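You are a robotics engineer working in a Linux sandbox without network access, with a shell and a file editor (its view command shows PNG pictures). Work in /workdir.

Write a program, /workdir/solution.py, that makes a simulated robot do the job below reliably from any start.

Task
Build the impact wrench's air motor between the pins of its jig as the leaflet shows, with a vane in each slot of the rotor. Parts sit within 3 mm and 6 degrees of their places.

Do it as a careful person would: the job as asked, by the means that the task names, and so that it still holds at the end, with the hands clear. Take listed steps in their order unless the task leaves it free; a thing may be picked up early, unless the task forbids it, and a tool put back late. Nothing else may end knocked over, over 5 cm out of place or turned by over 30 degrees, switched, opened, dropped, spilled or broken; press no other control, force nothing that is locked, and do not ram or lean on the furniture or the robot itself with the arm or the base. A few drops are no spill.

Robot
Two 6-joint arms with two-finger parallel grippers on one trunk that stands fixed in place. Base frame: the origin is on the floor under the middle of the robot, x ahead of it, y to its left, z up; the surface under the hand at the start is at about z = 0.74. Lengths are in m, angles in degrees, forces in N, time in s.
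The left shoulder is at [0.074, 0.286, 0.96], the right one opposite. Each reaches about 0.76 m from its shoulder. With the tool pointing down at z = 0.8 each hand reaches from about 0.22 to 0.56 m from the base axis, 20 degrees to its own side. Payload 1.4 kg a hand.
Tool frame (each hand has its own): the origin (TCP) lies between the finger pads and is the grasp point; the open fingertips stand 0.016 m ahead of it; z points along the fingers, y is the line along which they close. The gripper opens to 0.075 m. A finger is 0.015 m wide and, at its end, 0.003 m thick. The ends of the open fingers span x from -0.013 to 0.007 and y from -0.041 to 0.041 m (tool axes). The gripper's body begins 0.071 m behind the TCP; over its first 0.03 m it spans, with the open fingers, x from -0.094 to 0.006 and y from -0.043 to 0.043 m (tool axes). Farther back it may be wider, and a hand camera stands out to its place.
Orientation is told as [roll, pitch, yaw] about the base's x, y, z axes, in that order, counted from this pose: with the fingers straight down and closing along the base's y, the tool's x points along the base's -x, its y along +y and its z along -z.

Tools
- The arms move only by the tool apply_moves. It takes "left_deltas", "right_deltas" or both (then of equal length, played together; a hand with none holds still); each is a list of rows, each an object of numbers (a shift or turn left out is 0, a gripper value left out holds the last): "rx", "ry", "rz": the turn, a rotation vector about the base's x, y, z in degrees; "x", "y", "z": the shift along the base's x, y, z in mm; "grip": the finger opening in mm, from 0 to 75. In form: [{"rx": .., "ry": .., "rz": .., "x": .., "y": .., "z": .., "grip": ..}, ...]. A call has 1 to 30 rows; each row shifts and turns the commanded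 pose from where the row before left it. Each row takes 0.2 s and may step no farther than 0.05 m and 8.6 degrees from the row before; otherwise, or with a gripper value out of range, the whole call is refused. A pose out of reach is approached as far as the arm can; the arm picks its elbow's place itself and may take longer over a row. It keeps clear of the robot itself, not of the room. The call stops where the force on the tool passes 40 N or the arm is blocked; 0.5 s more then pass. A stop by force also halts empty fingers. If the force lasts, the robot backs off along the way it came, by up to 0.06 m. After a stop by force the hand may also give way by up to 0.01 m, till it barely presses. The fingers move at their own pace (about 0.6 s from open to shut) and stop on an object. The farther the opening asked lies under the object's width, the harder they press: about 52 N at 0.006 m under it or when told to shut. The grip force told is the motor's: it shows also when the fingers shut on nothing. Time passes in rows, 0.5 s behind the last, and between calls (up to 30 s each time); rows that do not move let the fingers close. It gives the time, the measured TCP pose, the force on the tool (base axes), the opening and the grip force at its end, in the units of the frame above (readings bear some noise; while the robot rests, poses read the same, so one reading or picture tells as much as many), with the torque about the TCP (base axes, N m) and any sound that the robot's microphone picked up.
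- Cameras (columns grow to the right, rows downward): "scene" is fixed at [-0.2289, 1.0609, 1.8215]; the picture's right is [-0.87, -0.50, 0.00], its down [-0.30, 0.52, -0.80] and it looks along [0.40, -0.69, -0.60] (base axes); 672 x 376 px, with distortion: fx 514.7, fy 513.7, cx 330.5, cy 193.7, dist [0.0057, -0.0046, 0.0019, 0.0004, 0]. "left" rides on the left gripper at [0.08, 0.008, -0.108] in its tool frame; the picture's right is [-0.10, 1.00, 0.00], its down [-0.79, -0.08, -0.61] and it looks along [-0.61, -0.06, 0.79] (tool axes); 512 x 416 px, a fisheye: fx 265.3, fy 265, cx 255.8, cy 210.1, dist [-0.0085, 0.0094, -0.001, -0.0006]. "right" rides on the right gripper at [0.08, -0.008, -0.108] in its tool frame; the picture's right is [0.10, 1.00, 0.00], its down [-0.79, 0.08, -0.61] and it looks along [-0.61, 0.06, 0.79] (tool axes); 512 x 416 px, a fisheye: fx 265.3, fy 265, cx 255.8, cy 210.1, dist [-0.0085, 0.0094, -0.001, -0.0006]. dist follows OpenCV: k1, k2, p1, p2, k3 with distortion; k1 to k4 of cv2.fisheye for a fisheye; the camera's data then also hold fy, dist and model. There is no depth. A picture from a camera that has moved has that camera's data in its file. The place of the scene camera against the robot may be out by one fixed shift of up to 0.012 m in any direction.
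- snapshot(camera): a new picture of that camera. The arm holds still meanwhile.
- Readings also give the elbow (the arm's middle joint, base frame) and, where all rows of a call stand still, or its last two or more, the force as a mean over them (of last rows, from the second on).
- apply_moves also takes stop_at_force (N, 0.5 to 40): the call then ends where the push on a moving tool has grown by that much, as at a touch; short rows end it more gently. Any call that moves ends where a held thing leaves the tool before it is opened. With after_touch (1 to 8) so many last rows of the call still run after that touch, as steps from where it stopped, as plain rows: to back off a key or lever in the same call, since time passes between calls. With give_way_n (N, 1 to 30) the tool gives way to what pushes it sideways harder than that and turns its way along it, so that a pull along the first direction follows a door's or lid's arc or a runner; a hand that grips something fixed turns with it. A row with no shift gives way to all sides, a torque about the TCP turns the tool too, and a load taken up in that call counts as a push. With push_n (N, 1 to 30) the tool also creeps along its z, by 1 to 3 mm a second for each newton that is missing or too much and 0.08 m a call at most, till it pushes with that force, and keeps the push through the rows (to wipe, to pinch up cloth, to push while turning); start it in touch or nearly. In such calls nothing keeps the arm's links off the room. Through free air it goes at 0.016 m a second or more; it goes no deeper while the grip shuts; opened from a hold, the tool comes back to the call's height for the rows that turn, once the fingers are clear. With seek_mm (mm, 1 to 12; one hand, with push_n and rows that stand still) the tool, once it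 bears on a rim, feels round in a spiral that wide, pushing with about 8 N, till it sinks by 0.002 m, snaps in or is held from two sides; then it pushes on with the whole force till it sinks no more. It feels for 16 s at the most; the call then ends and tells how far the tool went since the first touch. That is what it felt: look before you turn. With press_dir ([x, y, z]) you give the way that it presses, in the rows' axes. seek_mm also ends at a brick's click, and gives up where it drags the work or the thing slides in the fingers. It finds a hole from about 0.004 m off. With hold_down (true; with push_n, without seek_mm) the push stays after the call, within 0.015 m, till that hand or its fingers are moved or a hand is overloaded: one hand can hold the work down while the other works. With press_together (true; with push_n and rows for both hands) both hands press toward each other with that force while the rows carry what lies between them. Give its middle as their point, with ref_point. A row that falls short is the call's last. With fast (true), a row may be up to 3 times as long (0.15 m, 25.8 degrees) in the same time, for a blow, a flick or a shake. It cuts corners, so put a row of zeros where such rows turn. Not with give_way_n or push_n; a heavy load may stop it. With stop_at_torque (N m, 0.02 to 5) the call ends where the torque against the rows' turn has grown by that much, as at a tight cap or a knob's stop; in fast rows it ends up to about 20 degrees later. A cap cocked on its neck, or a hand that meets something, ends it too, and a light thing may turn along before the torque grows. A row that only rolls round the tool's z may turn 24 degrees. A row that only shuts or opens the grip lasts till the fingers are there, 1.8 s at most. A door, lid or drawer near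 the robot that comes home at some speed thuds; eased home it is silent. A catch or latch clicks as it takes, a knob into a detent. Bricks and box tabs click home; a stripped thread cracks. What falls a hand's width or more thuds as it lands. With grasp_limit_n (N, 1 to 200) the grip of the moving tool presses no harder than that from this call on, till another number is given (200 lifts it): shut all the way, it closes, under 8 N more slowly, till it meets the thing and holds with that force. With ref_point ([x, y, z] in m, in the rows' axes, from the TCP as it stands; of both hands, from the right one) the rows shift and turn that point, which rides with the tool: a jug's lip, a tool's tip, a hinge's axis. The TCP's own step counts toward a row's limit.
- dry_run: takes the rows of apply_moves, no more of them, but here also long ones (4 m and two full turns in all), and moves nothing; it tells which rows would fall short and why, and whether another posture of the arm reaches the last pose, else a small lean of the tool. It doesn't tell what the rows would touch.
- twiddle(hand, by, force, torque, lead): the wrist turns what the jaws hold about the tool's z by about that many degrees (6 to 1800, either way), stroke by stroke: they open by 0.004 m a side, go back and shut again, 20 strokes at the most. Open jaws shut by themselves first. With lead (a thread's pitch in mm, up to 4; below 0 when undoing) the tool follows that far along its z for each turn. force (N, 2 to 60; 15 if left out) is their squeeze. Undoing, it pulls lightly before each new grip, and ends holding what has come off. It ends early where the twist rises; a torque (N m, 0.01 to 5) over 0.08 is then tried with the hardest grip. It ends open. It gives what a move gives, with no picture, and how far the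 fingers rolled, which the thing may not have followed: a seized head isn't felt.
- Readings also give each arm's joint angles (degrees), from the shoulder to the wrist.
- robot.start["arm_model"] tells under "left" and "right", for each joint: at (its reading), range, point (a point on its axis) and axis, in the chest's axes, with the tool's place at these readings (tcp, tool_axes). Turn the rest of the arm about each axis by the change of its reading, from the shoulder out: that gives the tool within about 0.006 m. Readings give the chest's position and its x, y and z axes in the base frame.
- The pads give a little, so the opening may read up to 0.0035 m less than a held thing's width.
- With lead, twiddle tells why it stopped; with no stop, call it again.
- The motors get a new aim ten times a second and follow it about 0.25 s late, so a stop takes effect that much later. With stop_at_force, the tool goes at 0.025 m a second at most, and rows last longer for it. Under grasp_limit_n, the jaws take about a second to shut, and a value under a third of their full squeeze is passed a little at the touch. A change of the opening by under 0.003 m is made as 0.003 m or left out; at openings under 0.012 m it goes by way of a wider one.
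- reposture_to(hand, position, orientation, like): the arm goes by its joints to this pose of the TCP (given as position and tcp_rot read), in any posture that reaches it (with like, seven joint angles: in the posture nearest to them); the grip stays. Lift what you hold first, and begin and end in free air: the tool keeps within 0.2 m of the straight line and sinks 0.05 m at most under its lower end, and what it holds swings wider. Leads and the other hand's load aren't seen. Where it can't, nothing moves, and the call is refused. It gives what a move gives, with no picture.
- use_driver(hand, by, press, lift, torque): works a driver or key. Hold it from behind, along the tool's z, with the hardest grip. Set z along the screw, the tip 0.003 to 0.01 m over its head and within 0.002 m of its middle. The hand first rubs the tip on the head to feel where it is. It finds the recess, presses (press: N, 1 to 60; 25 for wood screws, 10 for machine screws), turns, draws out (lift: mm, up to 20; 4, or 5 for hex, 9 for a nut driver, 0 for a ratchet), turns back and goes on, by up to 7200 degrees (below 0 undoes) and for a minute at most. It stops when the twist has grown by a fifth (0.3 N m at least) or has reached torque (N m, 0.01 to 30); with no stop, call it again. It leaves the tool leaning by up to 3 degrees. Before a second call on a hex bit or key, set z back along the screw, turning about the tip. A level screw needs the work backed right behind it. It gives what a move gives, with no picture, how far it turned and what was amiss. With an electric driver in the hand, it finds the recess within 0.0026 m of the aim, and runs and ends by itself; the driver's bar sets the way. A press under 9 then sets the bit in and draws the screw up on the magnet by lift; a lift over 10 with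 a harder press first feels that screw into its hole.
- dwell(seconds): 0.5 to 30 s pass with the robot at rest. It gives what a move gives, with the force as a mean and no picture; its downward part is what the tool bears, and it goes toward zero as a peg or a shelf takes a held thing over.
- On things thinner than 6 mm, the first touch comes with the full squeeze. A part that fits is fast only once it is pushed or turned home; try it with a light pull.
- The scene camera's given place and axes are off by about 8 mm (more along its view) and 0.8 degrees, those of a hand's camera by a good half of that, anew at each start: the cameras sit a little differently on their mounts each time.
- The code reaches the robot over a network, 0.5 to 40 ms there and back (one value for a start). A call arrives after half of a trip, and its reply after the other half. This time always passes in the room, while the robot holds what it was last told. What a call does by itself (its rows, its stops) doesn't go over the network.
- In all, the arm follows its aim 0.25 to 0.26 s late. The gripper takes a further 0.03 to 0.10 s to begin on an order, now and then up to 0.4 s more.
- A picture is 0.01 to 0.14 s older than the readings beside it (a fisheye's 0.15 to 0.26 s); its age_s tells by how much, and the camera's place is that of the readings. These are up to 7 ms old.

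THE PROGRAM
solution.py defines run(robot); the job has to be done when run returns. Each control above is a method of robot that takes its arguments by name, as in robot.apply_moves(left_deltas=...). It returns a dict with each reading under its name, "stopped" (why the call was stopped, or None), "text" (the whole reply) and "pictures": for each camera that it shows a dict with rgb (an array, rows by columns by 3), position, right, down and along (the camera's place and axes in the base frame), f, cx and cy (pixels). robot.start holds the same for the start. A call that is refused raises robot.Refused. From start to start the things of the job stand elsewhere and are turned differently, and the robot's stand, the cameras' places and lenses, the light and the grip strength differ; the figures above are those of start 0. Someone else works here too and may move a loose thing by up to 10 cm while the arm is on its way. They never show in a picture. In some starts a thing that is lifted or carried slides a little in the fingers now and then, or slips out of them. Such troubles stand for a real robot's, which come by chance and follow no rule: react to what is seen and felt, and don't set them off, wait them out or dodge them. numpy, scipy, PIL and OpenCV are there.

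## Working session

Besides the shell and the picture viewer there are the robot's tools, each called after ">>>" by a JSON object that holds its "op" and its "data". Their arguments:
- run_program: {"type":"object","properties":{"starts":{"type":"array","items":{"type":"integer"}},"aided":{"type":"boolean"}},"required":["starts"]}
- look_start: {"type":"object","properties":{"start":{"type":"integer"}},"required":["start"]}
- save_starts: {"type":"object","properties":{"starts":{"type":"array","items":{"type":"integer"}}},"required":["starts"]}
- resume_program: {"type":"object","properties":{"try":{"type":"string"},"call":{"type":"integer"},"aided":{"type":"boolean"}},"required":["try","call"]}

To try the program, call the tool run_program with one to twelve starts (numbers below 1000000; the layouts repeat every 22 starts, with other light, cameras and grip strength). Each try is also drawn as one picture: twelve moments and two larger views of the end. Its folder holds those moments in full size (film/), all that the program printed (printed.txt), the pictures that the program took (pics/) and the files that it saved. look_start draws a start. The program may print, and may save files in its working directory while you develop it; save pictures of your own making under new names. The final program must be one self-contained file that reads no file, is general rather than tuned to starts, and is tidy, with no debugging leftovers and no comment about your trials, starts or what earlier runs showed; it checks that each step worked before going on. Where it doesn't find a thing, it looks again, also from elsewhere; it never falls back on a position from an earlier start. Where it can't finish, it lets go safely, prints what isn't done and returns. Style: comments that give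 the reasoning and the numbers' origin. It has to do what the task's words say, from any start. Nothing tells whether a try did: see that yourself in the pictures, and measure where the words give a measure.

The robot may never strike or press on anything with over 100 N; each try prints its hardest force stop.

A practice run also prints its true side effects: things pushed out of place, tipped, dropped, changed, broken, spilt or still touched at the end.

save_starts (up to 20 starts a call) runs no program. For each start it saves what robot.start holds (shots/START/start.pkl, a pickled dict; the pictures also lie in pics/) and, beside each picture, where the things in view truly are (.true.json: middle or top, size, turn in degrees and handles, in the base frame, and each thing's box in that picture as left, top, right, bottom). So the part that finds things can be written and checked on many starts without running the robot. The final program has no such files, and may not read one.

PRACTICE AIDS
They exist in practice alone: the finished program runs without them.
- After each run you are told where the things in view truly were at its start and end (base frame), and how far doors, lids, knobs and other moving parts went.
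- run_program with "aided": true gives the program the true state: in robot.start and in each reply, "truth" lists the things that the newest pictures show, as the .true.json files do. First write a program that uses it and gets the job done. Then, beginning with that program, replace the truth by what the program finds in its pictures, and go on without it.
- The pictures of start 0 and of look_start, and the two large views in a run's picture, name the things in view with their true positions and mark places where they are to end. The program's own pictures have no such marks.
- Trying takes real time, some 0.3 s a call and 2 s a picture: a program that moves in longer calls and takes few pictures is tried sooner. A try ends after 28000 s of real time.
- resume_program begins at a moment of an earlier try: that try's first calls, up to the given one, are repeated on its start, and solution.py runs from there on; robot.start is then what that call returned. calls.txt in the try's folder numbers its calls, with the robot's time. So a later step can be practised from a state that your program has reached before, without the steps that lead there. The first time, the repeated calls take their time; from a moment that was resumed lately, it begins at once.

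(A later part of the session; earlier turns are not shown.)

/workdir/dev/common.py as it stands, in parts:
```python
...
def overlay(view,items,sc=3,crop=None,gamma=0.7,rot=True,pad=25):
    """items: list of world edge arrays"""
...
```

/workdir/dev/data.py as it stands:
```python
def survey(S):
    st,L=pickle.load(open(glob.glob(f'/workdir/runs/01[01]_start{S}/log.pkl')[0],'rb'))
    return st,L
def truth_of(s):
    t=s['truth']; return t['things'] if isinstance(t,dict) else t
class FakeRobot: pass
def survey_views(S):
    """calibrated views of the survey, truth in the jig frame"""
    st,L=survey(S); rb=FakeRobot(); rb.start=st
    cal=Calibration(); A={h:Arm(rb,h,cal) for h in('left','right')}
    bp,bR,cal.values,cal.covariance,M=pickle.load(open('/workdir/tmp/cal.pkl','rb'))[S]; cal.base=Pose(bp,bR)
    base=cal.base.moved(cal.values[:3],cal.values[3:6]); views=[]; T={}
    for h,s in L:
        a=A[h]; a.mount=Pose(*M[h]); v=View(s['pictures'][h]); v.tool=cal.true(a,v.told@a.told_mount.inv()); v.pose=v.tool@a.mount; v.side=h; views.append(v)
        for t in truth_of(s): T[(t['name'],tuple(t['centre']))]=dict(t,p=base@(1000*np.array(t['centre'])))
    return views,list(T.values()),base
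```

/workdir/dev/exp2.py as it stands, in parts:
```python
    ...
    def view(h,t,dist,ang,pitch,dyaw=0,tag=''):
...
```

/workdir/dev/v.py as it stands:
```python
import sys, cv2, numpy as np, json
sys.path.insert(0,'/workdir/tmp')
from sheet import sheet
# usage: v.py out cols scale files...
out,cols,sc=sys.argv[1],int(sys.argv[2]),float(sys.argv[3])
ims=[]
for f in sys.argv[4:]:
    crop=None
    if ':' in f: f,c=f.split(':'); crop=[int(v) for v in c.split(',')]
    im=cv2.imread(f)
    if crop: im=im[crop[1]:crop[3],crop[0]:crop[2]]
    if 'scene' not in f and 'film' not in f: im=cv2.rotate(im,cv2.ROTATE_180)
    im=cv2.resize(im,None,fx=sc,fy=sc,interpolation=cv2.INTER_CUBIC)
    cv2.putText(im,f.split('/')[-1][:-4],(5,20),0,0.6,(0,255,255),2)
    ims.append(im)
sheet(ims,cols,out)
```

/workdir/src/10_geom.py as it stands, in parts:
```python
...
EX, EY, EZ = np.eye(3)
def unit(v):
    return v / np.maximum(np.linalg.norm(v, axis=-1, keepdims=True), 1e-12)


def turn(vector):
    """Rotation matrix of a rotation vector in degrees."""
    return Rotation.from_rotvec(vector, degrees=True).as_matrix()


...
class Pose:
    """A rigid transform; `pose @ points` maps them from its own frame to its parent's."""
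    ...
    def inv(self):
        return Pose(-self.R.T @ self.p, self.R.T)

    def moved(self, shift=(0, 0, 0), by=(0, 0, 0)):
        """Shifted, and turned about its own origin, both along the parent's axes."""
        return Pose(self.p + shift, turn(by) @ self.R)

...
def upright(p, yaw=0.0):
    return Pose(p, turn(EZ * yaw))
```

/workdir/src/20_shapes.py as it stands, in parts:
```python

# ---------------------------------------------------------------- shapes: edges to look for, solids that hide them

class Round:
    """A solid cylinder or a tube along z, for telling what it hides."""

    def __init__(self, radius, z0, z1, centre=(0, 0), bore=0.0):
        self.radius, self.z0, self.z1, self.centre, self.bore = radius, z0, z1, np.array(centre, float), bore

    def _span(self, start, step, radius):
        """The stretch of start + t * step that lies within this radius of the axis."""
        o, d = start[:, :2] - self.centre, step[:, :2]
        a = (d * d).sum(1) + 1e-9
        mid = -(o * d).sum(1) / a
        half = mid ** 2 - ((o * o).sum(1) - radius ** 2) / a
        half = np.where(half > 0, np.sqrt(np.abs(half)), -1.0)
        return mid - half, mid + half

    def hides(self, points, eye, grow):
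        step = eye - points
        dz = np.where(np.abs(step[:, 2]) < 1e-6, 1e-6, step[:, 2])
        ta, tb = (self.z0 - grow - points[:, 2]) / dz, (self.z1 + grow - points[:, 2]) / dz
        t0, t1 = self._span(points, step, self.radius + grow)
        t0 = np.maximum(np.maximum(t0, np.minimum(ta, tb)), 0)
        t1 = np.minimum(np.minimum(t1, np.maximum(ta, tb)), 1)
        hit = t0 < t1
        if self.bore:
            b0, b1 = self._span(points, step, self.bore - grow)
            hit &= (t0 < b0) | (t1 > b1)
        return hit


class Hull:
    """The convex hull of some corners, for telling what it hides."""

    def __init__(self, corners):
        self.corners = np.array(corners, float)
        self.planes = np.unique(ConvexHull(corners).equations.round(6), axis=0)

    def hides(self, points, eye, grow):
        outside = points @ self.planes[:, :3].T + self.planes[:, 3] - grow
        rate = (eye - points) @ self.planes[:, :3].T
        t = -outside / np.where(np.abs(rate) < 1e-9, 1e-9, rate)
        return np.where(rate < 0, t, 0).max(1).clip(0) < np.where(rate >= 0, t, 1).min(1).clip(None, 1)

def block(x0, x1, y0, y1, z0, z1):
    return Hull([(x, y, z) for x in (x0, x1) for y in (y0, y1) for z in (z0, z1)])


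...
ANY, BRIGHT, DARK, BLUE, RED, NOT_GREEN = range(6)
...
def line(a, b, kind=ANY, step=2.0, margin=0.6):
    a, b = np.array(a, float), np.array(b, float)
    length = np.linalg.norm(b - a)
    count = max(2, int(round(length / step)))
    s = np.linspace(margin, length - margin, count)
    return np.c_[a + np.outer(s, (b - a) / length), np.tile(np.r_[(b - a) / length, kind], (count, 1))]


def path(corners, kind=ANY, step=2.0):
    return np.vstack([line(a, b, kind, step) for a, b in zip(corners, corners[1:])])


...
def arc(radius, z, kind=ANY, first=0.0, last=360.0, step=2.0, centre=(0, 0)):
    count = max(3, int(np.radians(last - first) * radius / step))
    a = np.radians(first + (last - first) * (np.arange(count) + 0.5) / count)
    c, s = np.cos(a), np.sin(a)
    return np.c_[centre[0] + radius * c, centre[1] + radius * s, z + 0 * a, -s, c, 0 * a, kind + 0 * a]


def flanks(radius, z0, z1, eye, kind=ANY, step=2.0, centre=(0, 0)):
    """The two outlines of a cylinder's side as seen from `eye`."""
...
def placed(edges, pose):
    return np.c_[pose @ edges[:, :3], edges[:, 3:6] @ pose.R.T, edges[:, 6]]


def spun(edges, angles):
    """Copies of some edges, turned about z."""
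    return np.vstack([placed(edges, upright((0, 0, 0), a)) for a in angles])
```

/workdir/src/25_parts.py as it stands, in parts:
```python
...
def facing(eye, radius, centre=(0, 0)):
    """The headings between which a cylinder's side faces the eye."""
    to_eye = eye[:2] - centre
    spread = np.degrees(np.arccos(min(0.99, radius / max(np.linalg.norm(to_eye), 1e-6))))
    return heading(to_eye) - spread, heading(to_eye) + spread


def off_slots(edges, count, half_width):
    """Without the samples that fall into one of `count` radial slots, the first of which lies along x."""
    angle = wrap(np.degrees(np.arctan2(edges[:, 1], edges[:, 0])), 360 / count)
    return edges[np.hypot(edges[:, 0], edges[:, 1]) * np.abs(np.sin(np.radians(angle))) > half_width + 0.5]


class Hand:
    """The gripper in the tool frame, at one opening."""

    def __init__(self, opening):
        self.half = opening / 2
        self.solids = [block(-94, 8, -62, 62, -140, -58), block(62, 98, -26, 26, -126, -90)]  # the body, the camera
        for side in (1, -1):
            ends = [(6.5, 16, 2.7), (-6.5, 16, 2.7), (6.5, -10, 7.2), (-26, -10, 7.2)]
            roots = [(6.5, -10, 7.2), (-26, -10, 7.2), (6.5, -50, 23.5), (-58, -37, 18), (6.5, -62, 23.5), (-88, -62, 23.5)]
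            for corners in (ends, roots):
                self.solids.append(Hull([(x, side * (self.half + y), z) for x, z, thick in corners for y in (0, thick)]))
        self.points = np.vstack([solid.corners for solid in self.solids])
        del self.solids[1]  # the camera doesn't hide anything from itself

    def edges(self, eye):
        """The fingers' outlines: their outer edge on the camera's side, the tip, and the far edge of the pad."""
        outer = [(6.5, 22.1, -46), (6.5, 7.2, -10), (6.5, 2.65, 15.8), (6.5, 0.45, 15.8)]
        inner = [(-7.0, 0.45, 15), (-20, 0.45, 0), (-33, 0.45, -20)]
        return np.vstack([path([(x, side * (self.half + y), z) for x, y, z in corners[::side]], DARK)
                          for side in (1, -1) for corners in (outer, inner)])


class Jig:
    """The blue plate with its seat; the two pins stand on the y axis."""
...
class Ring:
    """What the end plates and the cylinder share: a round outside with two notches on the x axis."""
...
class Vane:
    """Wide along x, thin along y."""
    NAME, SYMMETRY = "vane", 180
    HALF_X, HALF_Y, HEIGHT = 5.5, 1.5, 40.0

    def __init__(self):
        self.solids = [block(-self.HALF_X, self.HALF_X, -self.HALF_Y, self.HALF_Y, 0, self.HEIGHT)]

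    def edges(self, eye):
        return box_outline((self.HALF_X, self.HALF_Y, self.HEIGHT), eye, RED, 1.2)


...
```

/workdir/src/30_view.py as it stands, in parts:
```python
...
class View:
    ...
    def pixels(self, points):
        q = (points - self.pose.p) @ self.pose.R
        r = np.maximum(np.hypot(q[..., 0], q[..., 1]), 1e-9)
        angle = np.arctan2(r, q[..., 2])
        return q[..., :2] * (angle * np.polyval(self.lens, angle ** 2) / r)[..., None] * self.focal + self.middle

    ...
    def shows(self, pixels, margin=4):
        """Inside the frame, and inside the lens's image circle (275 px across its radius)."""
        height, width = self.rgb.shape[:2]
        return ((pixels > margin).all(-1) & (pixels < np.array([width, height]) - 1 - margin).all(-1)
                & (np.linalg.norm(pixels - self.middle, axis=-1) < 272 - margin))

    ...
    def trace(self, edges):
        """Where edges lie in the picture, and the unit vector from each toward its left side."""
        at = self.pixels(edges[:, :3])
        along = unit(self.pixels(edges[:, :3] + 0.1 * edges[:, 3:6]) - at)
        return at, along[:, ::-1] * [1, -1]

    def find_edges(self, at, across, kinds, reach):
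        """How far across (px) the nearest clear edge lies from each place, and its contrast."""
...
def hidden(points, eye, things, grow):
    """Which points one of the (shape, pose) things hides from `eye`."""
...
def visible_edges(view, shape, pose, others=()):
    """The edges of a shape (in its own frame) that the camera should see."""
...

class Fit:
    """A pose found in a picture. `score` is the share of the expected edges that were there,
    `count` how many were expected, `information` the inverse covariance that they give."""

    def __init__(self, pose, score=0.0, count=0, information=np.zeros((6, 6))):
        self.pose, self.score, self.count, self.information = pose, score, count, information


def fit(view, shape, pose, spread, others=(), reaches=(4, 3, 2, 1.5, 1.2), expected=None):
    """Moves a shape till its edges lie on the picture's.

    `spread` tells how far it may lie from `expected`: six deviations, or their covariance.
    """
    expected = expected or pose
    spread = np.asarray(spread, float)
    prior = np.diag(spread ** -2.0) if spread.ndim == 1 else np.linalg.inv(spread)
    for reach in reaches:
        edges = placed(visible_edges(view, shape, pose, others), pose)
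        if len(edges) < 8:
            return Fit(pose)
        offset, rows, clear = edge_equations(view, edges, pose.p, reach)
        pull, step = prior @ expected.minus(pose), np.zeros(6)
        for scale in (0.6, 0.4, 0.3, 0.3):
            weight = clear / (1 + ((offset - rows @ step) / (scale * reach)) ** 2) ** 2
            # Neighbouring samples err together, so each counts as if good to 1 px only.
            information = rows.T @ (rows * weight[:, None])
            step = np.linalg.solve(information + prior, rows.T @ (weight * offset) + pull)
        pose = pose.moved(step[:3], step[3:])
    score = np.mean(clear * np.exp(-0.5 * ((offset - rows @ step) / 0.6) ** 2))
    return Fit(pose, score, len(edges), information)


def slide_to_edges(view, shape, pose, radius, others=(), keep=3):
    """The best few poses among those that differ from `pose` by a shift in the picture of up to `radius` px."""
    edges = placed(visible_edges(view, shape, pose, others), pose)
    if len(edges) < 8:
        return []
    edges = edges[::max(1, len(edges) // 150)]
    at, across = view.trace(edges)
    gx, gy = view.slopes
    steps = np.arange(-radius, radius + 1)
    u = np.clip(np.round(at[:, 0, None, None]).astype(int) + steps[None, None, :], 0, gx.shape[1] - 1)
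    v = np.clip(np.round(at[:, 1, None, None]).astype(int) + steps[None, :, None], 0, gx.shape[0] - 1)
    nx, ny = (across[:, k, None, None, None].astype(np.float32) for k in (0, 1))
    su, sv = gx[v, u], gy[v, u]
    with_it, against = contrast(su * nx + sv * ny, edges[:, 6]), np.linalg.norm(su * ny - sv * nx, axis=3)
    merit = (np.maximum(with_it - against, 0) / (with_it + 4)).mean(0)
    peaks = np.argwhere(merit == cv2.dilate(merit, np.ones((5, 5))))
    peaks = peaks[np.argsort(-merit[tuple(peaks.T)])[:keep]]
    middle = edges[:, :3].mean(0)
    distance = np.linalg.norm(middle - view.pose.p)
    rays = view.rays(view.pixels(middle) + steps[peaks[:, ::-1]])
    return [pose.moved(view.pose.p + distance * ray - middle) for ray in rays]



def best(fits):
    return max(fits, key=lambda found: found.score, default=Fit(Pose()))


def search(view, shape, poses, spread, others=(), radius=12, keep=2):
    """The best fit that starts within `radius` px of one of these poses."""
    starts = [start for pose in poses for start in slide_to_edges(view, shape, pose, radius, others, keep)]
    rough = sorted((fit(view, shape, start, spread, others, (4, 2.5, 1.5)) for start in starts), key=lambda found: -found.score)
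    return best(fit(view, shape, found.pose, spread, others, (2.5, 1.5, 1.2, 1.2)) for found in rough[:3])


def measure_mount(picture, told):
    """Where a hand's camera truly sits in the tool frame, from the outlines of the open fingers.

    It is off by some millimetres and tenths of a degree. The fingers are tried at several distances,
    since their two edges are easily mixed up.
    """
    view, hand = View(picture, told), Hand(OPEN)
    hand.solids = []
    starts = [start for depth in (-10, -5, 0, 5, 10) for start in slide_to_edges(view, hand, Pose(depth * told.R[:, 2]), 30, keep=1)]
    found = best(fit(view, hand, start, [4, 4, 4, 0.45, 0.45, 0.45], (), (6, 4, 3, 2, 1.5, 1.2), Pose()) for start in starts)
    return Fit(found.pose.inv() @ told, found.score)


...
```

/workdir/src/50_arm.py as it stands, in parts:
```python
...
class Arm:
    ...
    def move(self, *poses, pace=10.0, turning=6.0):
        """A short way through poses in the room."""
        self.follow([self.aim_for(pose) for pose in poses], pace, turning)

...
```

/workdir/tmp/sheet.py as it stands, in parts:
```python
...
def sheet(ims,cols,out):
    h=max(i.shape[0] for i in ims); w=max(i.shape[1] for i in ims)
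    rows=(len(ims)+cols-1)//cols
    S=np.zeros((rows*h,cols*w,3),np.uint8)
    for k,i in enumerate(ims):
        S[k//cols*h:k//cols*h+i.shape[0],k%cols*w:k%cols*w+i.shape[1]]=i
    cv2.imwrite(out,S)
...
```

View /workdir/start0/pics/000_scene.png

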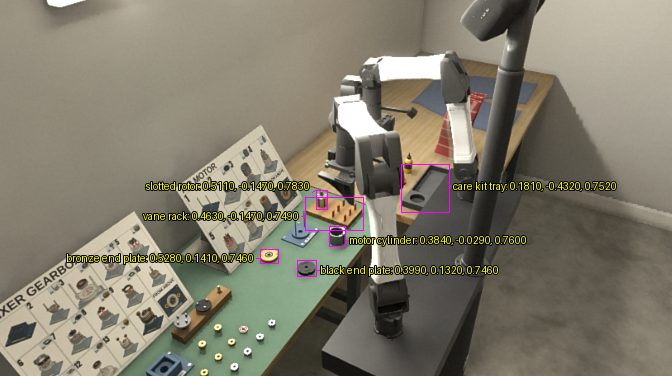

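```bash
cd /workdir && ls runs runs/010_start44 runs/010_start44/pics | head -80; cat tmp/sheet.py; cat shots/0/pics/*scene.true.json | head -60; python -c "
import pickle
s=pickle.load(open('shots/0/start.pkl','rb')); print(s.keys())"
```

```text
runs:
002_start1
004_start0
005_start0
006_start0
006_start22
006_start44
007_start0
008_start0
009_start22
010_start44
010_start45
010_start46
010_start47
010_start48
010_start49
010_start50
010_start51
010_start52
010_start53
010_start54
011_start55
011_start56
011_start57
011_start58
011_start59
011_start60
011_start61
011_start62
011_start63
011_start64
011_start65

runs/010_start44:
calls.txt
film
film.png
log.pkl
pics
printed.txt
solution.py

runs/010_start44/pics:
000_left.json
000_left.png
000_right.json
000_right.png
000_scene.json
000_scene.png
005_left.json
005_left.png
008_left.json
008_left.png
012_left.json
012_left.png
015_left.json
015_left.png
020_right.json
020_right.png
024_right.json
024_right.png
027_right.json
027_right.png
031_right.json
031_right.png
import pickle, json, numpy as np, cv2, sys
def sheet(ims,cols,out):
    h=max(i.shape[0] for i in ims); w=max(i.shape[1] for i in ims)
    rows=(len(ims)+cols-1)//cols
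    S=np.zeros((rows*h,cols*w,3),np.uint8)
    for k,i in enumerate(ims):
        S[k//cols*h:k//cols*h+i.shape[0],k%cols*w:k%cols*w+i.shape[1]]=i
    cv2.imwrite(out,S)
if __name__=='__main__':
  for name,rng in (('a',range(0,6)),('b',range(6,12)),('c',range(12,18)),('d',range(18,22))):
    for cam in ('scene','left','right'):
        ims=[]
        for s in rng:
            d=pickle.load(open(f'shots/{s}/start.pkl','rb'))
            im=d['pictures'][cam]['rgb'][:,:,::-1].copy()
            if cam!='scene': im=cv2.rotate(im,cv2.ROTATE_180)
            cv2.putText(im,str(s),(5,25),0,0.8,(0,255,255),2)
            ims.append(im)
        sheet(ims,3,f'tmp/sheet_{cam}_{name}.png')
{"time_s": 0.0, "things": [{"name": "black end plate", "centre": [0.399, 0.132, 0.746], "size": [0.054, 0.054, 0.012], "yaw": -38.0, "tilt": 0, "foot_top_z": [0.74, 0.752], "box": [297, 260, 316, 276]}, {"name": "motor cylinder", "centre": [0.384, -0.029, 0.76], "size": [0.054, 0.054, 0.04], "yaw": -17.0, "tilt": 0, "foot_top_z": [0.74, 0.78], "box": [329, 226, 345, 246]}, {"name": "slotted rotor", "centre": [0.511, -0.147, 0.783], "size": [0.036, 0.036, 0.072], "yaw": -91.0, "tilt": 0, "foot_top_z": [0.747, 0.819], "box": [316, 190, 327, 209]}, {"name": "bronze end plate", "centre": [0.528, 0.141, 0.746], "size": [0.054, 0.054, 0.012], "yaw": -145.0, "tilt": 0, "foot_top_z": [0.74, 0.752], "box": [260, 249, 278, 263]}, {"name": "fibre vane", "centre": [0.401, -0.111, 0.764], "size": [0.011, 0.003, 0.04], "yaw": -91.0, "tilt": 0, "foot_top_z": [0.744, 0.784]}, {"name": "fibre vane", "centre": [0.446, -0.111, 0.764], "size": [0.011, 0.003, 0.04], "yaw": -91.0, "tilt": 0, "foot_top_z": [0.744, 0.784]}, {"name": "fibre vane", "centre": [0.4, -0.146, 0.764], "size": [0.011, 0.003, 0.04], "yaw": -91.0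, "tilt": 0, "foot_top_z": [0.744, 0.784]}, {"name": "fibre vane", "centre": [0.445, -0.146, 0.764], "size": [0.011, 0.003, 0.04], "yaw": -91.0, "tilt": 0, "foot_top_z": [0.744, 0.784]}, {"name": "fibre vane", "centre": [0.4, -0.181, 0.764], "size": [0.011, 0.003, 0.04], "yaw": -91.0, "tilt": 0, "foot_top_z": [0.744, 0.784]}, {"name": "fibre vane", "centre": [0.445, -0.181, 0.764], "size": [0.011, 0.003, 0.04], "yaw": -91.0, "tilt": 0, "foot_top_z": [0.744, 0.784]}, {"name": "chisel grease pot", "centre": [0.346, -0.337, 0.76], "size": [0.05, 0.05, 0.04], "yaw": -90.0, "tilt": 0, "foot_top_z": [0.74, 0.78]}, {"name": "spare motor brush", "centre": [0.421, -0.377, 0.754], "size": [0.018, 0.01, 0.028], "yaw": -90.0, "tilt": 0, "foot_top_z": [0.74, 0.768]}, {"name": "vane rack", "centre": [0.463, -0.147, 0.749], "size": [0.104, 0.164, 0.018], "yaw": -91.0, "tilt": 0, "foot_top_z": [0.74, 0.758], "box": [305, 197, 363, 230]}, {"name": "red pot lid", "centre": [0.348, -0.428, 0.745], "size": [0.056, 0.056, 0.011], "yaw": 90.0, "tilt": 0, "foot_top_z": [0.74, 0.751]}, {"name": "spare motor brush", "centre": [0.421, -0.437, 0.754], "size": [0.018, 0.01, 0.028], "yaw": -90.0, "tilt": 0, "foot_top_z": [0.74, 0.768]}, {"name": "care kit tray", "centre": [0.181, -0.432, 0.752], "size": [0.268, 0.2, 0.024], "yaw": -90.0, "tilt": 0, "foot_top_z": [0.74, 0.764], "box": [401, 164, 449, 212]}]}dict_keys(['stopped', 'text', 'time_s', 'left_position', 'left_tcp_rot', 'left_contact_force', 'left_wrist_torque', 'left_grip_width', 'left_gripper_force', 'left_joint angles', 'left_elbow', 'right_position', 'right_tcp_rot', 'right_contact_force', 'right_wrist_torque', 'right_grip_width', 'right_gripper_force', 'right_joint angles', 'right_elbow', 'chest position', 'chest axes', 'pictures', 'arm_model'])
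```

```bash
cd /workdir && python dev/v.py tmp/a.png 4 0.9 runs/010_start44/pics/0{05,08,12,15}_left.png runs/010_start44/pics/0{20,24,27,31}_right.png && python dev/v.py tmp/b.png 3 1 $(ls runs/005_start0/pics/*.png | grep -v scene | sed -n '3,11p')
```

```text
(no output)
```

View /workdir/tmp/a.png

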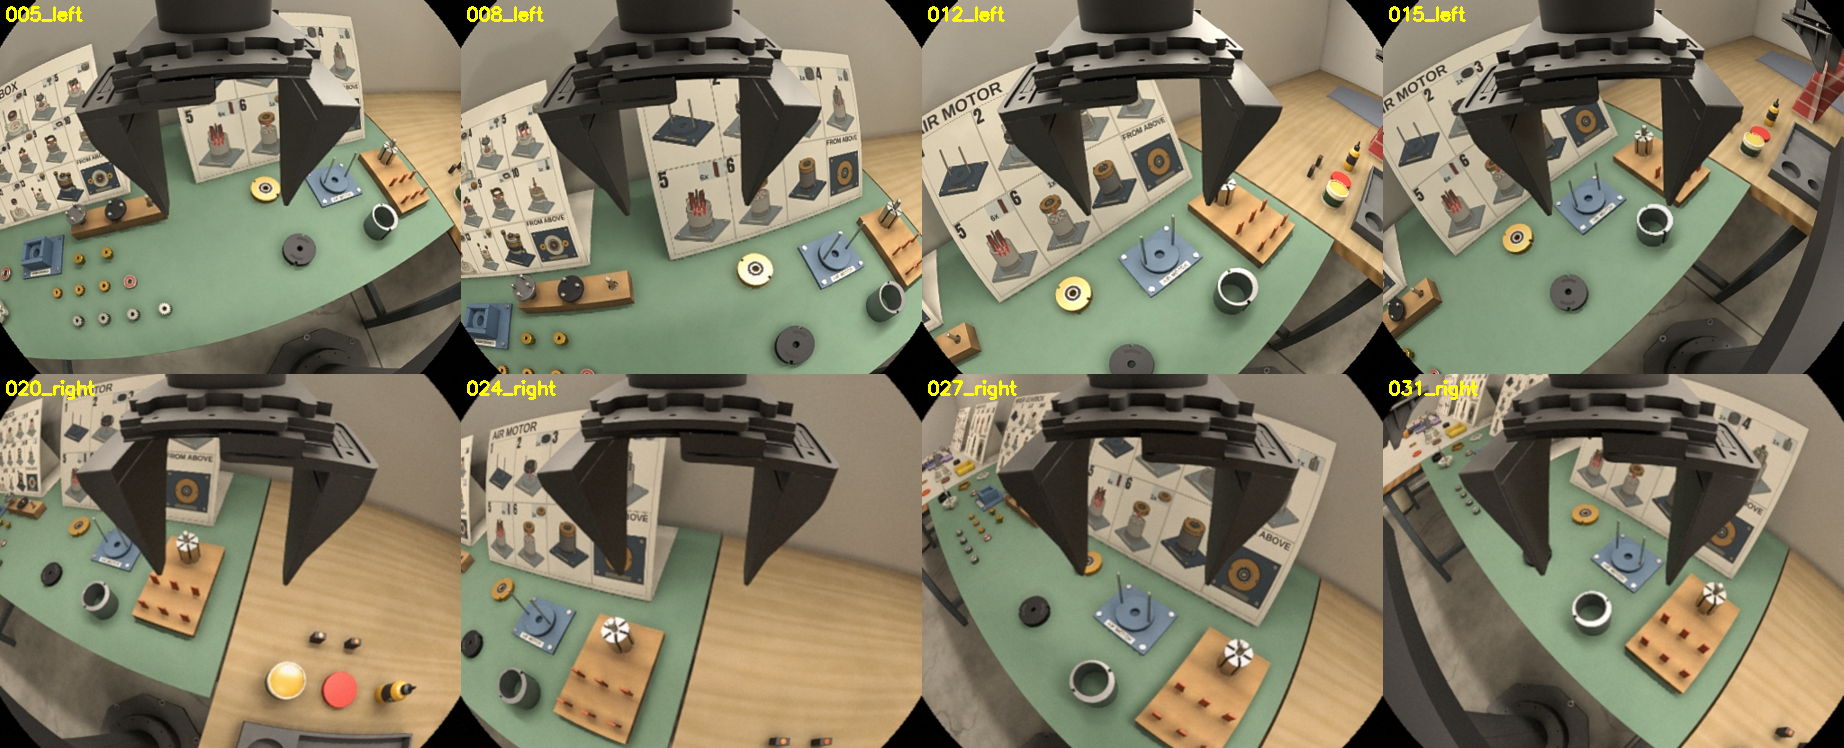

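View /workdir/tmp/b.png

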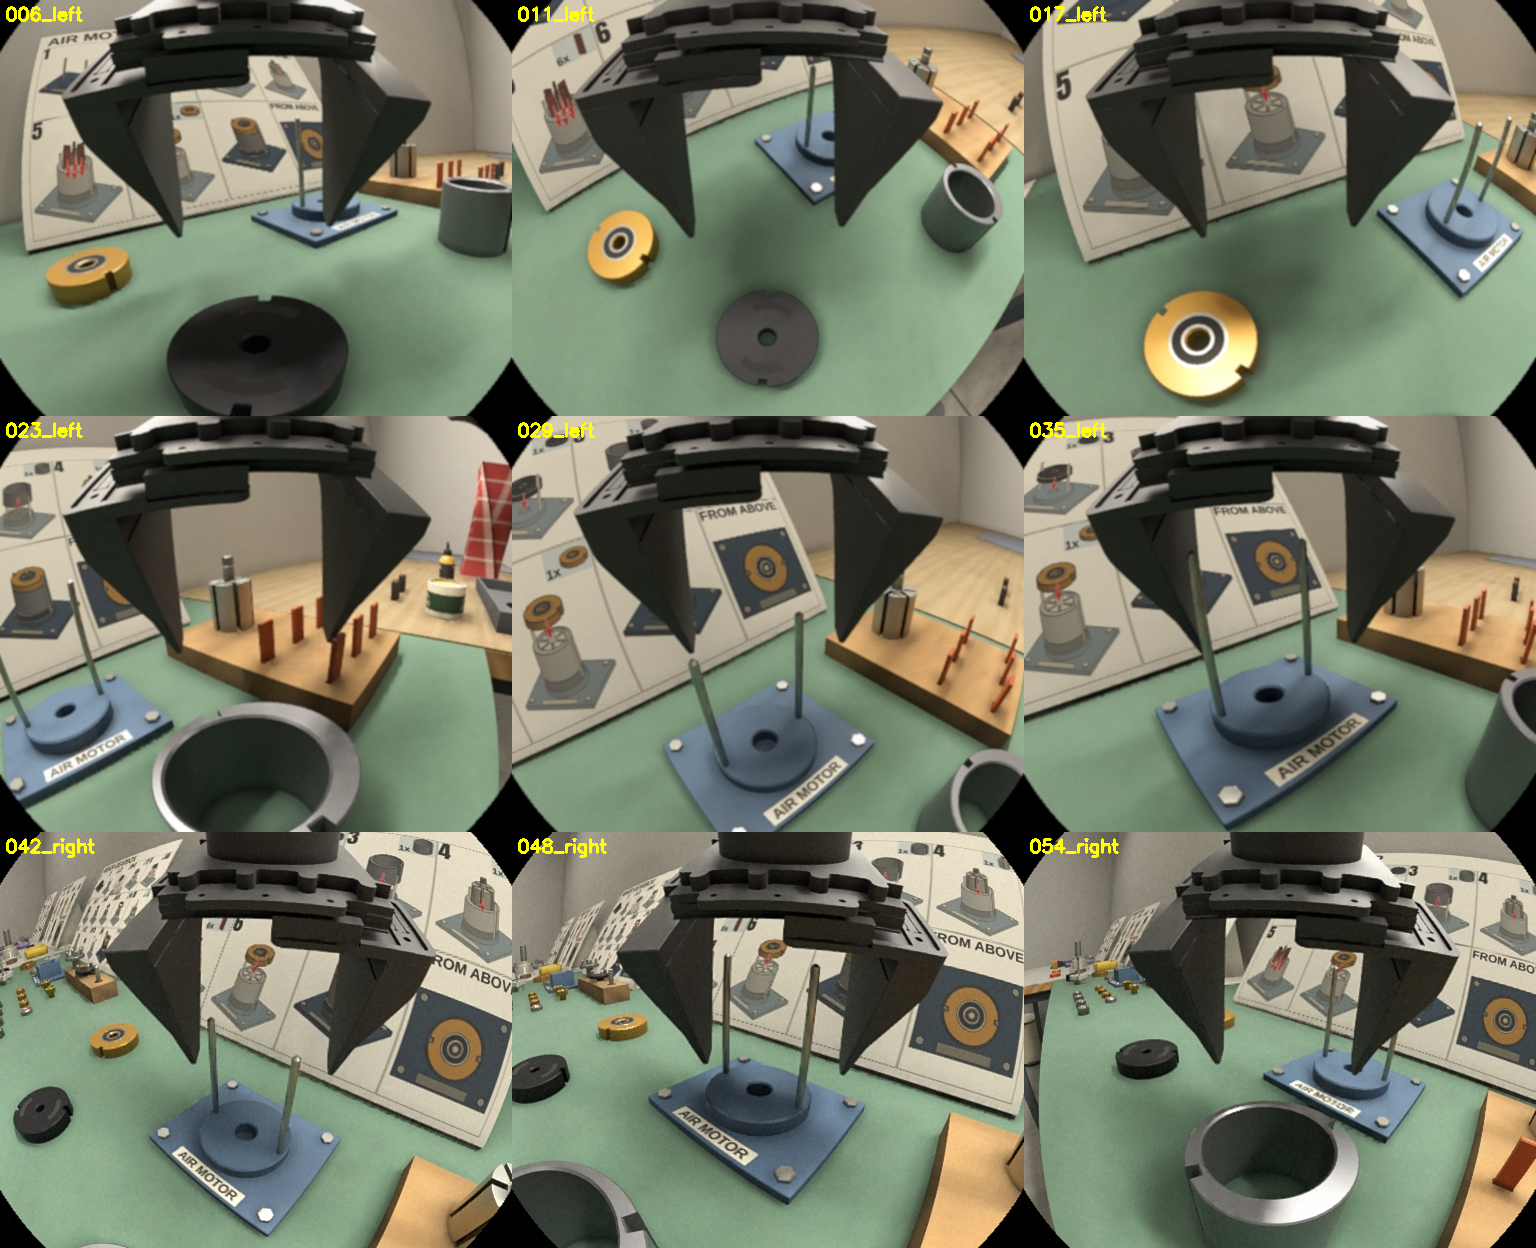

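```bash
cd /workdir && python - <<'E'
import re
p='src/20_shapes.py'; s=open(p).read()
old=s[s.index('class Round:'):s.index('def block(')]
new='''class Round:
    """A solid cylinder or a tube along z."""

    def __init__(self, radius, z0, z1, centre=(0, 0), bore=0.0, bore_centre=(0, 0)):
        self.radius, self.z0, self.z1, self.bore = radius, z0, z1, bore
        self.centre, self.bore_centre = np.array(centre, float), np.array(bore_centre, float)
        self.points = np.vstack([arc(radius, z, step=7, centre=centre)[:, :3] for z in np.linspace(z0, z1, int((z1 - z0) / 10) + 2)])

    def gap(self, points):
        """About how far points lie outside."""
        sideways = np.linalg.norm(points[..., :2] - self.centre, axis=-1) - self.radius
        return np.maximum(sideways, np.maximum(self.z0 - points[..., 2], points[..., 2] - self.z1))

    def hides(self, points, eye, grow):
        step = eye - points

        def span(radius, centre):
            """The stretch of point + t * step that lies within this radius."""
            o, d = points[:, :2] - centre, step[:, :2]
            a = (d * d).sum(1) + 1e-9
            mid = -(o * d).sum(1) / a
            half = mid ** 2 - ((o * o).sum(1) - radius ** 2) / a
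            half = np.where(half > 0, np.sqrt(np.abs(half)), -1.0)
            return mid - half, mid + half

        dz = np.where(np.abs(step[:, 2]) < 1e-6, 1e-6, step[:, 2])
        ta, tb = (self.z0 - grow - points[:, 2]) / dz, (self.z1 + grow - points[:, 2]) / dz
        t0, t1 = span(self.radius + grow, self.centre)
        t0 = np.maximum(np.maximum(t0, np.minimum(ta, tb)), 0)
        t1 = np.minimum(np.minimum(t1, np.maximum(ta, tb)), 1)
        hit = t0 < t1
        if self.bore:
            b0, b1 = span(self.bore - grow, self.bore_centre)
            hit &= (t0 < b0) | (t1 > b1)
        return hit


class Hull:
    """The convex hull of some corners."""

    def __init__(self, corners):
        self.points = np.array(corners, float)
        self.planes = np.unique(ConvexHull(corners).equations.round(6), axis=0)

    def gap(self, points):
        return (points @ self.planes[:, :3].T + self.planes[:, 3]).max(-1)

    def hides(self, points, eye, grow):
        outside = points @ self.planes[:, :3].T + self.planes[:, 3] - grow
        rate = (eye - points) @ self.planes[:, :3].T
        t = -outside / np.where(np.abs(rate) < 1e-9, 1e-9, rate)
        return np.where(rate < 0, t, 0).max(1).clip(0) < np.where(rate >= 0, t, 1).min(1).clip(None, 1)


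'''
s=s.replace(old,new)
s=s.replace("# ---------------------------------------------------------------- shapes: edges to look for, solids that hide them","# ---------------------------------------------------------------- shapes: edges to look for, solids that hide them and are in the way")
open(p,'w').write(s)

p='src/25_parts.py'; s=open(p).read()
old=s[s.index('class Hand:'):s.index('    def edges(self, eye):\n        """The fingers')]
new='''class Shape:
    """`solids` make up a thing's body. `outline` gives the edges that stay put when a round thing
    turns about its axis, `marks` those that go round with it; it looks the same every SYMMETRY degrees."""
    SYMMETRY = None

    @cached_property
    def points(self):
        return np.vstack([solid.points for solid in self.solids])

    def gap(self, points):
        return np.min([solid.gap(points) for solid in self.solids], axis=0)

    def edges(self, eye):
        return np.vstack([self.outline(eye), self.marks(eye)])


class Only(Shape):
    """A shape with some of its edges."""

    def __init__(self, shape, edges):
        self.solids, self.edges = shape.solids, edges


class Hand(Shape):
    """The gripper in the tool frame, at one opening; `whole` adds what its own camera never sees."""

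    def __init__(self, opening, whole=False):
        self.half = opening / 2
        self.solids = [block(-94, 8, -62, 62, -140, -58)]
        for side in (1, -1):
            ends = [(6.5, 16, 2.7), (-6.5, 16, 2.7), (6.5, -10, 7.2), (-26, -10, 7.2)]
            roots = [(6.5, -10, 7.2), (-26, -10, 7.2), (6.5, -50, 23.5), (-58, -37, 18), (6.5, -62, 23.5), (-88, -62, 23.5)]
            for corners in (ends, roots):
                self.solids.append(Hull([(x, side * (self.half + y), z) for x, z, thick in corners for y in (0, thick)]))
        if whole:
            camera = Pose((80, 0, -108), turn(EY * -37.6)) @ block(-16, 16, -26, 26, -30, 5).points
            self.solids += [Hull(np.vstack([camera, block(0, 8, -26, 26, -150, -120).points])), block(-85, -5, -40, 40, -240, -140)]

'''
s=s.replace(old,new)
for c in ('Jig','Ring','Rotor','Vane','Rack'): s=s.replace(f'class {c}:',f'class {c}(Shape):')
old=s[s.index('class Ring(Shape):'):s.index('class Vane(Shape):')]
new='''class Ring(Shape):
    """What the end plates and the cylinder share: a round outside with two notches on the x axis."""
    RADIUS, NOTCH_R, NOTCH_HALF = 27.0, 23.0, 2.5
    SYMMETRY, BORE_AT = 180, (0.0, 0.0)

    def __init__(self):
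        self.solids = [Round(self.RADIUS, 0, self.HEIGHT, bore=self.BORE, bore_centre=self.BORE_AT)]

    def outline(self, eye):
        first, last = facing(eye, self.RADIUS)
        rim = [arc(self.RADIUS, self.HEIGHT, self.SHOULDER, first, last), arc(self.RADIUS, 0, self.FOOT, first, last),
               arc(self.RADIUS, self.HEIGHT, self.BACK, last, first + 360), flanks(self.RADIUS, 0, self.HEIGHT, eye, self.FOOT)]
        return np.vstack([off_slots(np.vstack(rim), 2, self.NOTCH_HALF), self.face()])

    def marks(self, eye):
        r, y, z = self.NOTCH_R, self.NOTCH_HALF, self.HEIGHT
        x = np.sqrt(self.RADIUS ** 2 - y ** 2)
        notch = [path([(x, y, z), (r, y, z), (r, -y, z), (x, -y, z)], self.NOTCH, 0.9),
                 line((x, y, 0), (x, y, z), self.NOTCH), line((x, -y, z), (x, -y, 0), self.NOTCH)]
        return spun(np.vstack(notch), (0, 180))


class BlackPlate(Ring):
    NAME, HEIGHT, BORE = "black end plate", 11.6, 4.9
    BACK, SHOULDER, FOOT, NOTCH = DARK, BRIGHT, DARK, ANY

    def face(self):
        return arc(self.BORE, self.HEIGHT, step=1.5)


class BronzePlate(Ring):
    NAME, HEIGHT, BORE, SEAL_IN, SEAL_OUT = "bronze end plate", 12.0, 5.75, 8.14, 12.13
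    BACK, SHOULDER, FOOT, NOTCH = NOT_GREEN, BRIGHT, NOT_GREEN, DARK

    def face(self):
        return np.vstack([arc(self.BORE, self.HEIGHT, DARK), arc(self.SEAL_IN, self.HEIGHT, BRIGHT),
                          arc(self.SEAL_OUT, self.HEIGHT, DARK)])


class Cylinder(Ring):
    """Its bore is off the middle, so that the rotor touches the thick wall."""
    NAME, HEIGHT, BORE, BORE_AT, SYMMETRY = "cylinder", 40.0, 21.0, (0.0, 3.0), 360
    BACK, SHOULDER, FOOT, NOTCH = ANY, BRIGHT, DARK, DARK

    def face(self):
        return np.zeros((0, 7))

    def marks(self, eye):
        return np.vstack([super().marks(eye), arc(self.BORE, self.HEIGHT - 0.5, DARK, centre=self.BORE_AT),
                          arc(self.BORE, 0, BRIGHT, centre=self.BORE_AT)])


class Rotor(Shape):
    """The origin is under the slotted body; the stub hangs below it, the splined shaft stands on it."""
    NAME, SYMMETRY = "rotor", 60
    RADIUS, HEIGHT, SLOT_R, SLOT_HALF = 18.0, 40.0, 6.4, 1.85
    SHAFT_R, SHAFT_TOP, STUB_R, STUB = 5.0, 60.6, 4.5, 11.0

    def __init__(self):
        self.solids = [Round(self.RADIUS, 0, self.HEIGHT), Round(self.SHAFT_R, 0, self.SHAFT_TOP),
                       Round(self.STUB_R, -self.STUB, 0)]

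    def outline(self, eye):
        rim = off_slots(np.vstack([arc(self.RADIUS, self.HEIGHT), arc(self.RADIUS, 0)]), 6, self.SLOT_HALF)
        return np.vstack([rim, flanks(self.RADIUS, 0, self.HEIGHT, eye),
                          flanks(self.SHAFT_R, self.HEIGHT, self.SHAFT_TOP, eye), arc(self.SHAFT_R, self.SHAFT_TOP, step=1.5),
                          flanks(self.STUB_R, -self.STUB, 0, eye), arc(self.STUB_R, -self.STUB, step=1.5)])

    def marks(self, eye):
        r, y, z = self.SLOT_R, self.SLOT_HALF, self.HEIGHT
        x = np.sqrt(self.RADIUS ** 2 - y ** 2)
        mouth = lambda height: [(x, y, height), (r, y, height), (r, -y, height), (x, -y, height)]
        slot = [path(mouth(z), DARK, 1.2), path(mouth(0)[::-1], DARK, 1.2),
                line((x, y, 0), (x, y, z), DARK, 3), line((x, -y, z), (x, -y, 0), DARK, 3)]
        slots = spun(np.vstack(slot), range(0, 360, 60))
        # A slot seen from the side is too narrow to show both of its edges.
        aslant = (unit(slots[:, :2]) * unit(eye[:2] - slots[:, :2])).sum(1) < 0.35
        return slots[~(aslant & (np.abs(slots[:, 5]) > 0.5))]


'''
s=s.replace(old,new)
s+='''

class Leaflet(Shape):
    """An A3 card that leans back by 27 degrees; the origin is the middle of its front foot."""
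    HALF_Y, TOP = 210.0, np.array([135.0, 0, 265.0])

    def __init__(self):
        self.solids = [Hull([corner + EY * y for corner in (0 * EX, self.TOP, 150 * EX) for y in (-self.HALF_Y, self.HALF_Y)])]

    def edges(self, eye):
        left, right, up = EY * self.HALF_Y, -EY * self.HALF_Y, self.TOP * 0.4
        return np.vstack([line(left + up, left, BRIGHT, 3), line(left, right, BRIGHT, 6), line(right, right + up, BRIGHT, 3)])
'''
open(p,'w').write(s)

p='src/30_view.py'; s=open(p).read()
s=s.replace("return [pose.moved(view.pose.p + distance * ray - middle) for ray in rays]\n\n\n\n","return [pose.moved(view.pose.p + distance * ray - middle) for ray in rays]\n\n\n")
s=s.replace('''def measure_mount(''','''def spin_to_marks(view, shape, pose, others, within=180.0, keep=2):
    """The best few of the poses that differ from `pose` by a turn about the shape's axis."""
    within = min(within, shape.SYMMETRY / 2)
    poses = [pose @ upright((0, 0, 0), angle) for angle in np.arange(-within, within, 3.0)]
    marks = [placed(shape.marks(turned.inv() @ view.pose.p), turned) for turned in poses]
    edges, owner = np.vstack(marks), np.repeat(np.arange(len(poses)), [len(some) for some in marks])
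    seen = view.shows(view.pixels(edges[:, :3])) & ~hidden(edges[:, :3], view.pose.p, others, 0.8)
    seen &= np.concatenate([~hidden(some[:, :3], view.pose.p, [(shape, turned)], -0.3) for some, turned in zip(marks, poses)])
    if not seen.any():
        return [pose]
    offset, strength = view.find_edges(*view.trace(edges[seen]), edges[seen, 6], 2)
    there = strength / (strength + 6) * np.exp(-0.5 * (offset / 1.2) ** 2)
    merit = np.bincount(owner[seen], there, len(poses)) / (np.bincount(owner[seen], minlength=len(poses)) + 10)
    peaks = np.flatnonzero((merit >= np.roll(merit, 1)) & (merit >= np.roll(merit, -1)))
    return [poses[k] for k in peaks[np.argsort(-merit[peaks])[:keep]]]


def locate(view, shape, poses, spread, others=(), radius=12, within=180.0):
    """Like `search`; a round thing may also be turned about its axis by up to `within`."""
    if not shape.SYMMETRY:
        return search(view, shape, poses, spread, others, radius)
    rough = search(view, Only(shape, shape.outline), poses, spread, others, radius)
    if rough.score < 0.3:
        return rough
    spread = covariance(spread) + along(np.zeros(3), 5 * rough.pose.R[:, 2])
    return best(fit(view, shape, pose, spread, others, (2.5, 2, 1.5, 1.2, 1.2))
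                for pose in spin_to_marks(view, shape, rough.pose, others, within))


def measure_mount(''')
s=s.replace('''    spread = np.asarray(spread, float)
    prior = np.diag(spread ** -2.0) if spread.ndim == 1 else np.linalg.inv(spread)
''','''    prior = np.linalg.inv(covariance(spread))
''')
s=s.replace('''class Fit:''','''def covariance(spread):
    """Of a pose, from six deviations along the room's axes (or a covariance already)."""
    return np.diag(np.square(spread, dtype=float)) if np.ndim(spread) == 1 else spread


def along(shift, by):
    """The covariance of a pose that may be off by this move."""
    return np.outer(np.r_[shift, by], np.r_[shift, by])


class Fit:''')
s=s.replace('''    `spread` tells how far it may lie from `expected`: six deviations, or their covariance.
''','''    `spread` tells how far it may lie from `expected`.
''')
open(p,'w').write(s)
p='src/25_parts.py'; s=open(p).read()
s=s.replace('NAME, SYMMETRY = "vane", 180','NAME = "vane"'); open(p,'w').write(s)
E
cat > tmp/d1.py <<'E'
exec(open('/workdir/dev/common.py').read())
import time
ims=[]
for S in range(44,66):
    V,T,base=survey_views(S); t0=time.time(); out=[]
    for k in (1,2,3,5,6,7):
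        v=V[k]; others=[(Hand(75),v.tool),(Jig(),Pose())]
        f=search(v,Leaflet(),[upright((x,y,0)) for x in(80,120) for y in range(-80,161,40)],[15,25,2,.5,.5,4],others,radius=16,keep=1)
        out.append(f'{f.score:.2f}/{f.count:3d} {f.pose.p[0]:4.0f}{f.pose.p[1]:5.0f}{f.pose.yaw:3.0f}')
        if S<46: ims.append(overlay(v,[placed(visible_edges(v,Leaflet(),f.pose,others),f.pose)],1,[0,0,512,416]))
    print(S-44,' | '.join(out),round(time.time()-t0,1))
sheet(ims,4,'tmp/a.png')
E
python tmp/d1.py
```

```text
0 0.87/150   91   46  2 | 0.90/ 95   92  -66  2 | 0.97/116   87   43  2 | 0.83/150   89   41  2 | 0.97/ 99   85   45  2 | 0.90/106  104   44  2 1.8
1 0.84/145  105   -1 -1 | 0.72/104  111   97  0 | 0.85/ 96   90   -4  0 | 0.82/150  105    1  1 | 0.93/ 54  118  107 -0 | 0.97/104   94    1 -1 1.6
2 0.87/150  100  -15 -1 | 0.89/150   96  -18 -0 | 0.95/122   95  -19 -0 | 0.80/150  100   -8 -1 | 0.96/102   90  -15 -1 | 0.97/126   95  -16 -1 1.5
3 0.85/150   79   28  1 | 0.93/ 95   96  -86  0 | 0.94/113   77   22  0 | 0.77/150   84   35  0 | 0.97/102   82   24 -0 | 0.96/121   78   25 -0 1.6
4 0.89/150  105   -0 -0 | 0.82/150  109   -9  0 | 0.81/120   92   -2  0 | 0.78/150   99   -4 -0 | 0.86/ 48   98  150 -0 | 0.95/109   96    2 -1 1.5
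5 0.87/150   79   79 -2 | 0.89/126   79   77 -2 | 0.77/107   76  -33 -2 | 0.54/150   78  -42 -1 | 0.68/110   84   76 -1 | 0.98/ 46   79  122 -2 1.4
6 0.74/150  110    1 -0 | 0.81/150  111   -7 -0 | 0.82/126  111   -8 -0 | 0.87/150  107    2  1 | 0.90/ 54  122  130  0 | 0.94/116   95    0 -1 1.5
7 0.85/150  109   -1  0 | 0.82/150  113   -9  1 | 0.83/124  109    0  0 | 0.82/150  110    0  2 | 0.84/ 97   96  109  1 | 0.84/107  114   -2  1 1.5
8 0.86/150  105    0 -0 | 0.78/150  108   -8  0 | 0.82/114   92   -4  0 | 0.88/150  105    3  1 | 0.98/104   96    1 -0 | 0.93/108  110   -0 -0 1.5
9 0.84/150  100    3  1 | 0.77/150  109   -8  0 | 0.79/122  110  -10 -1 | 0.82/150  107    2  1 | 0.91/ 96   96  110 -0 | 0.83/138  110   -2 -0 1.6
10 0.88/150  104   15  0 | 0.94/ 63   93  -95  0 | 0.98/105   97   15  1 | 0.71/150  103   11  1 | 0.95/137  101   17 -0 | 0.96/ 95  111   12 -0 1.5
11 0.88/150  106   -1 -0 | 0.83/150  107   -9  0 | 0.94/121   96   -1  1 | 0.81/150  105    0  1 | 0.91/ 92   97  111 -0 | 0.91/131   97    2 -1 1.6
12 0.81/150   95  -20 -3 | 0.84/136  103   -4 -2 | 0.91/104   91   -8 -3 | 0.51/150   95   -9 -1 | 0.94/ 93   97  102 -3 | 0.91/ 42  110  156 -3 1.5
13 0.89/138  107   -1 -1 | 0.88/117  106    2 -0 | 0.97/ 65  114    1 -0 | 0.87/141   98   -2 -1 | 0.78/141  114   -4 -0 | 0.83/ 98  112   -2  0 1.4
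14 0.83/150  108   -0  0 | 0.78/144  112   -9  1 | 0.84/103  118    2  1 | 0.80/150  109    0  1 | 0.76/103  105  103  0 | 0.75/123  114   -3  0 1.9
15 0.87/150  105   -9 -0 | 0.74/140   93  -12  0 | 0.92/ 97   92  -11 -0 | 0.79/150  101  -10 -1 | 0.90/ 96  109  103 -1 | 0.95/108   98   -6 -1 1.5
16 0.88/150   98  -21  0 | 0.90/150   95  -23  1 | 0.97/111   93  -24  1 | 0.75/150   98  -15 -0 | 0.95/103   93  -21 -0 | 0.96/113   94  -21  0 1.4
17 0.81/137  105   39  1 | 0.78/101  109  136  2 | 0.77/128  115   43  2 | 0.77/123   99   32  1 | 0.89/ 92  111   36  2 | 0.97/ 52   88  119  2 1.4
18 0.82/150   96   30 -2 | 0.91/ 99  101  -68 -2 | 0.78/122  115   36 -2 | 0.56/150  100  146 -3 | 0.83/ 53   96  142 -3 | 0.92/105   86   40 -3 1.7
19 0.88/150  105   -2 -0 | 0.81/148  107   -9  0 | 0.89/106   92   -2  0 | 0.85/150  105    1  1 | 0.91/ 93   98  110 -0 | 0.91/107  109   -2 -0 1.7
20 0.86/150  106    2 -1 | 0.73/146  115    6  0 | 0.76/113   89   -5  0 | 0.86/150  107    2  1 | 0.92/ 51   96  115 -0 | 0.92/ 99  111   -1  0 1.6
21 0.89/150   86  127 -0 | 0.94/106   86  128 -0 | 0.94/ 92   86  125 -0 | 0.87/134   92  131 -0 | 0.93/ 54   84  122 -0 | 0.94/ 57   84  121 -0 1.5
```

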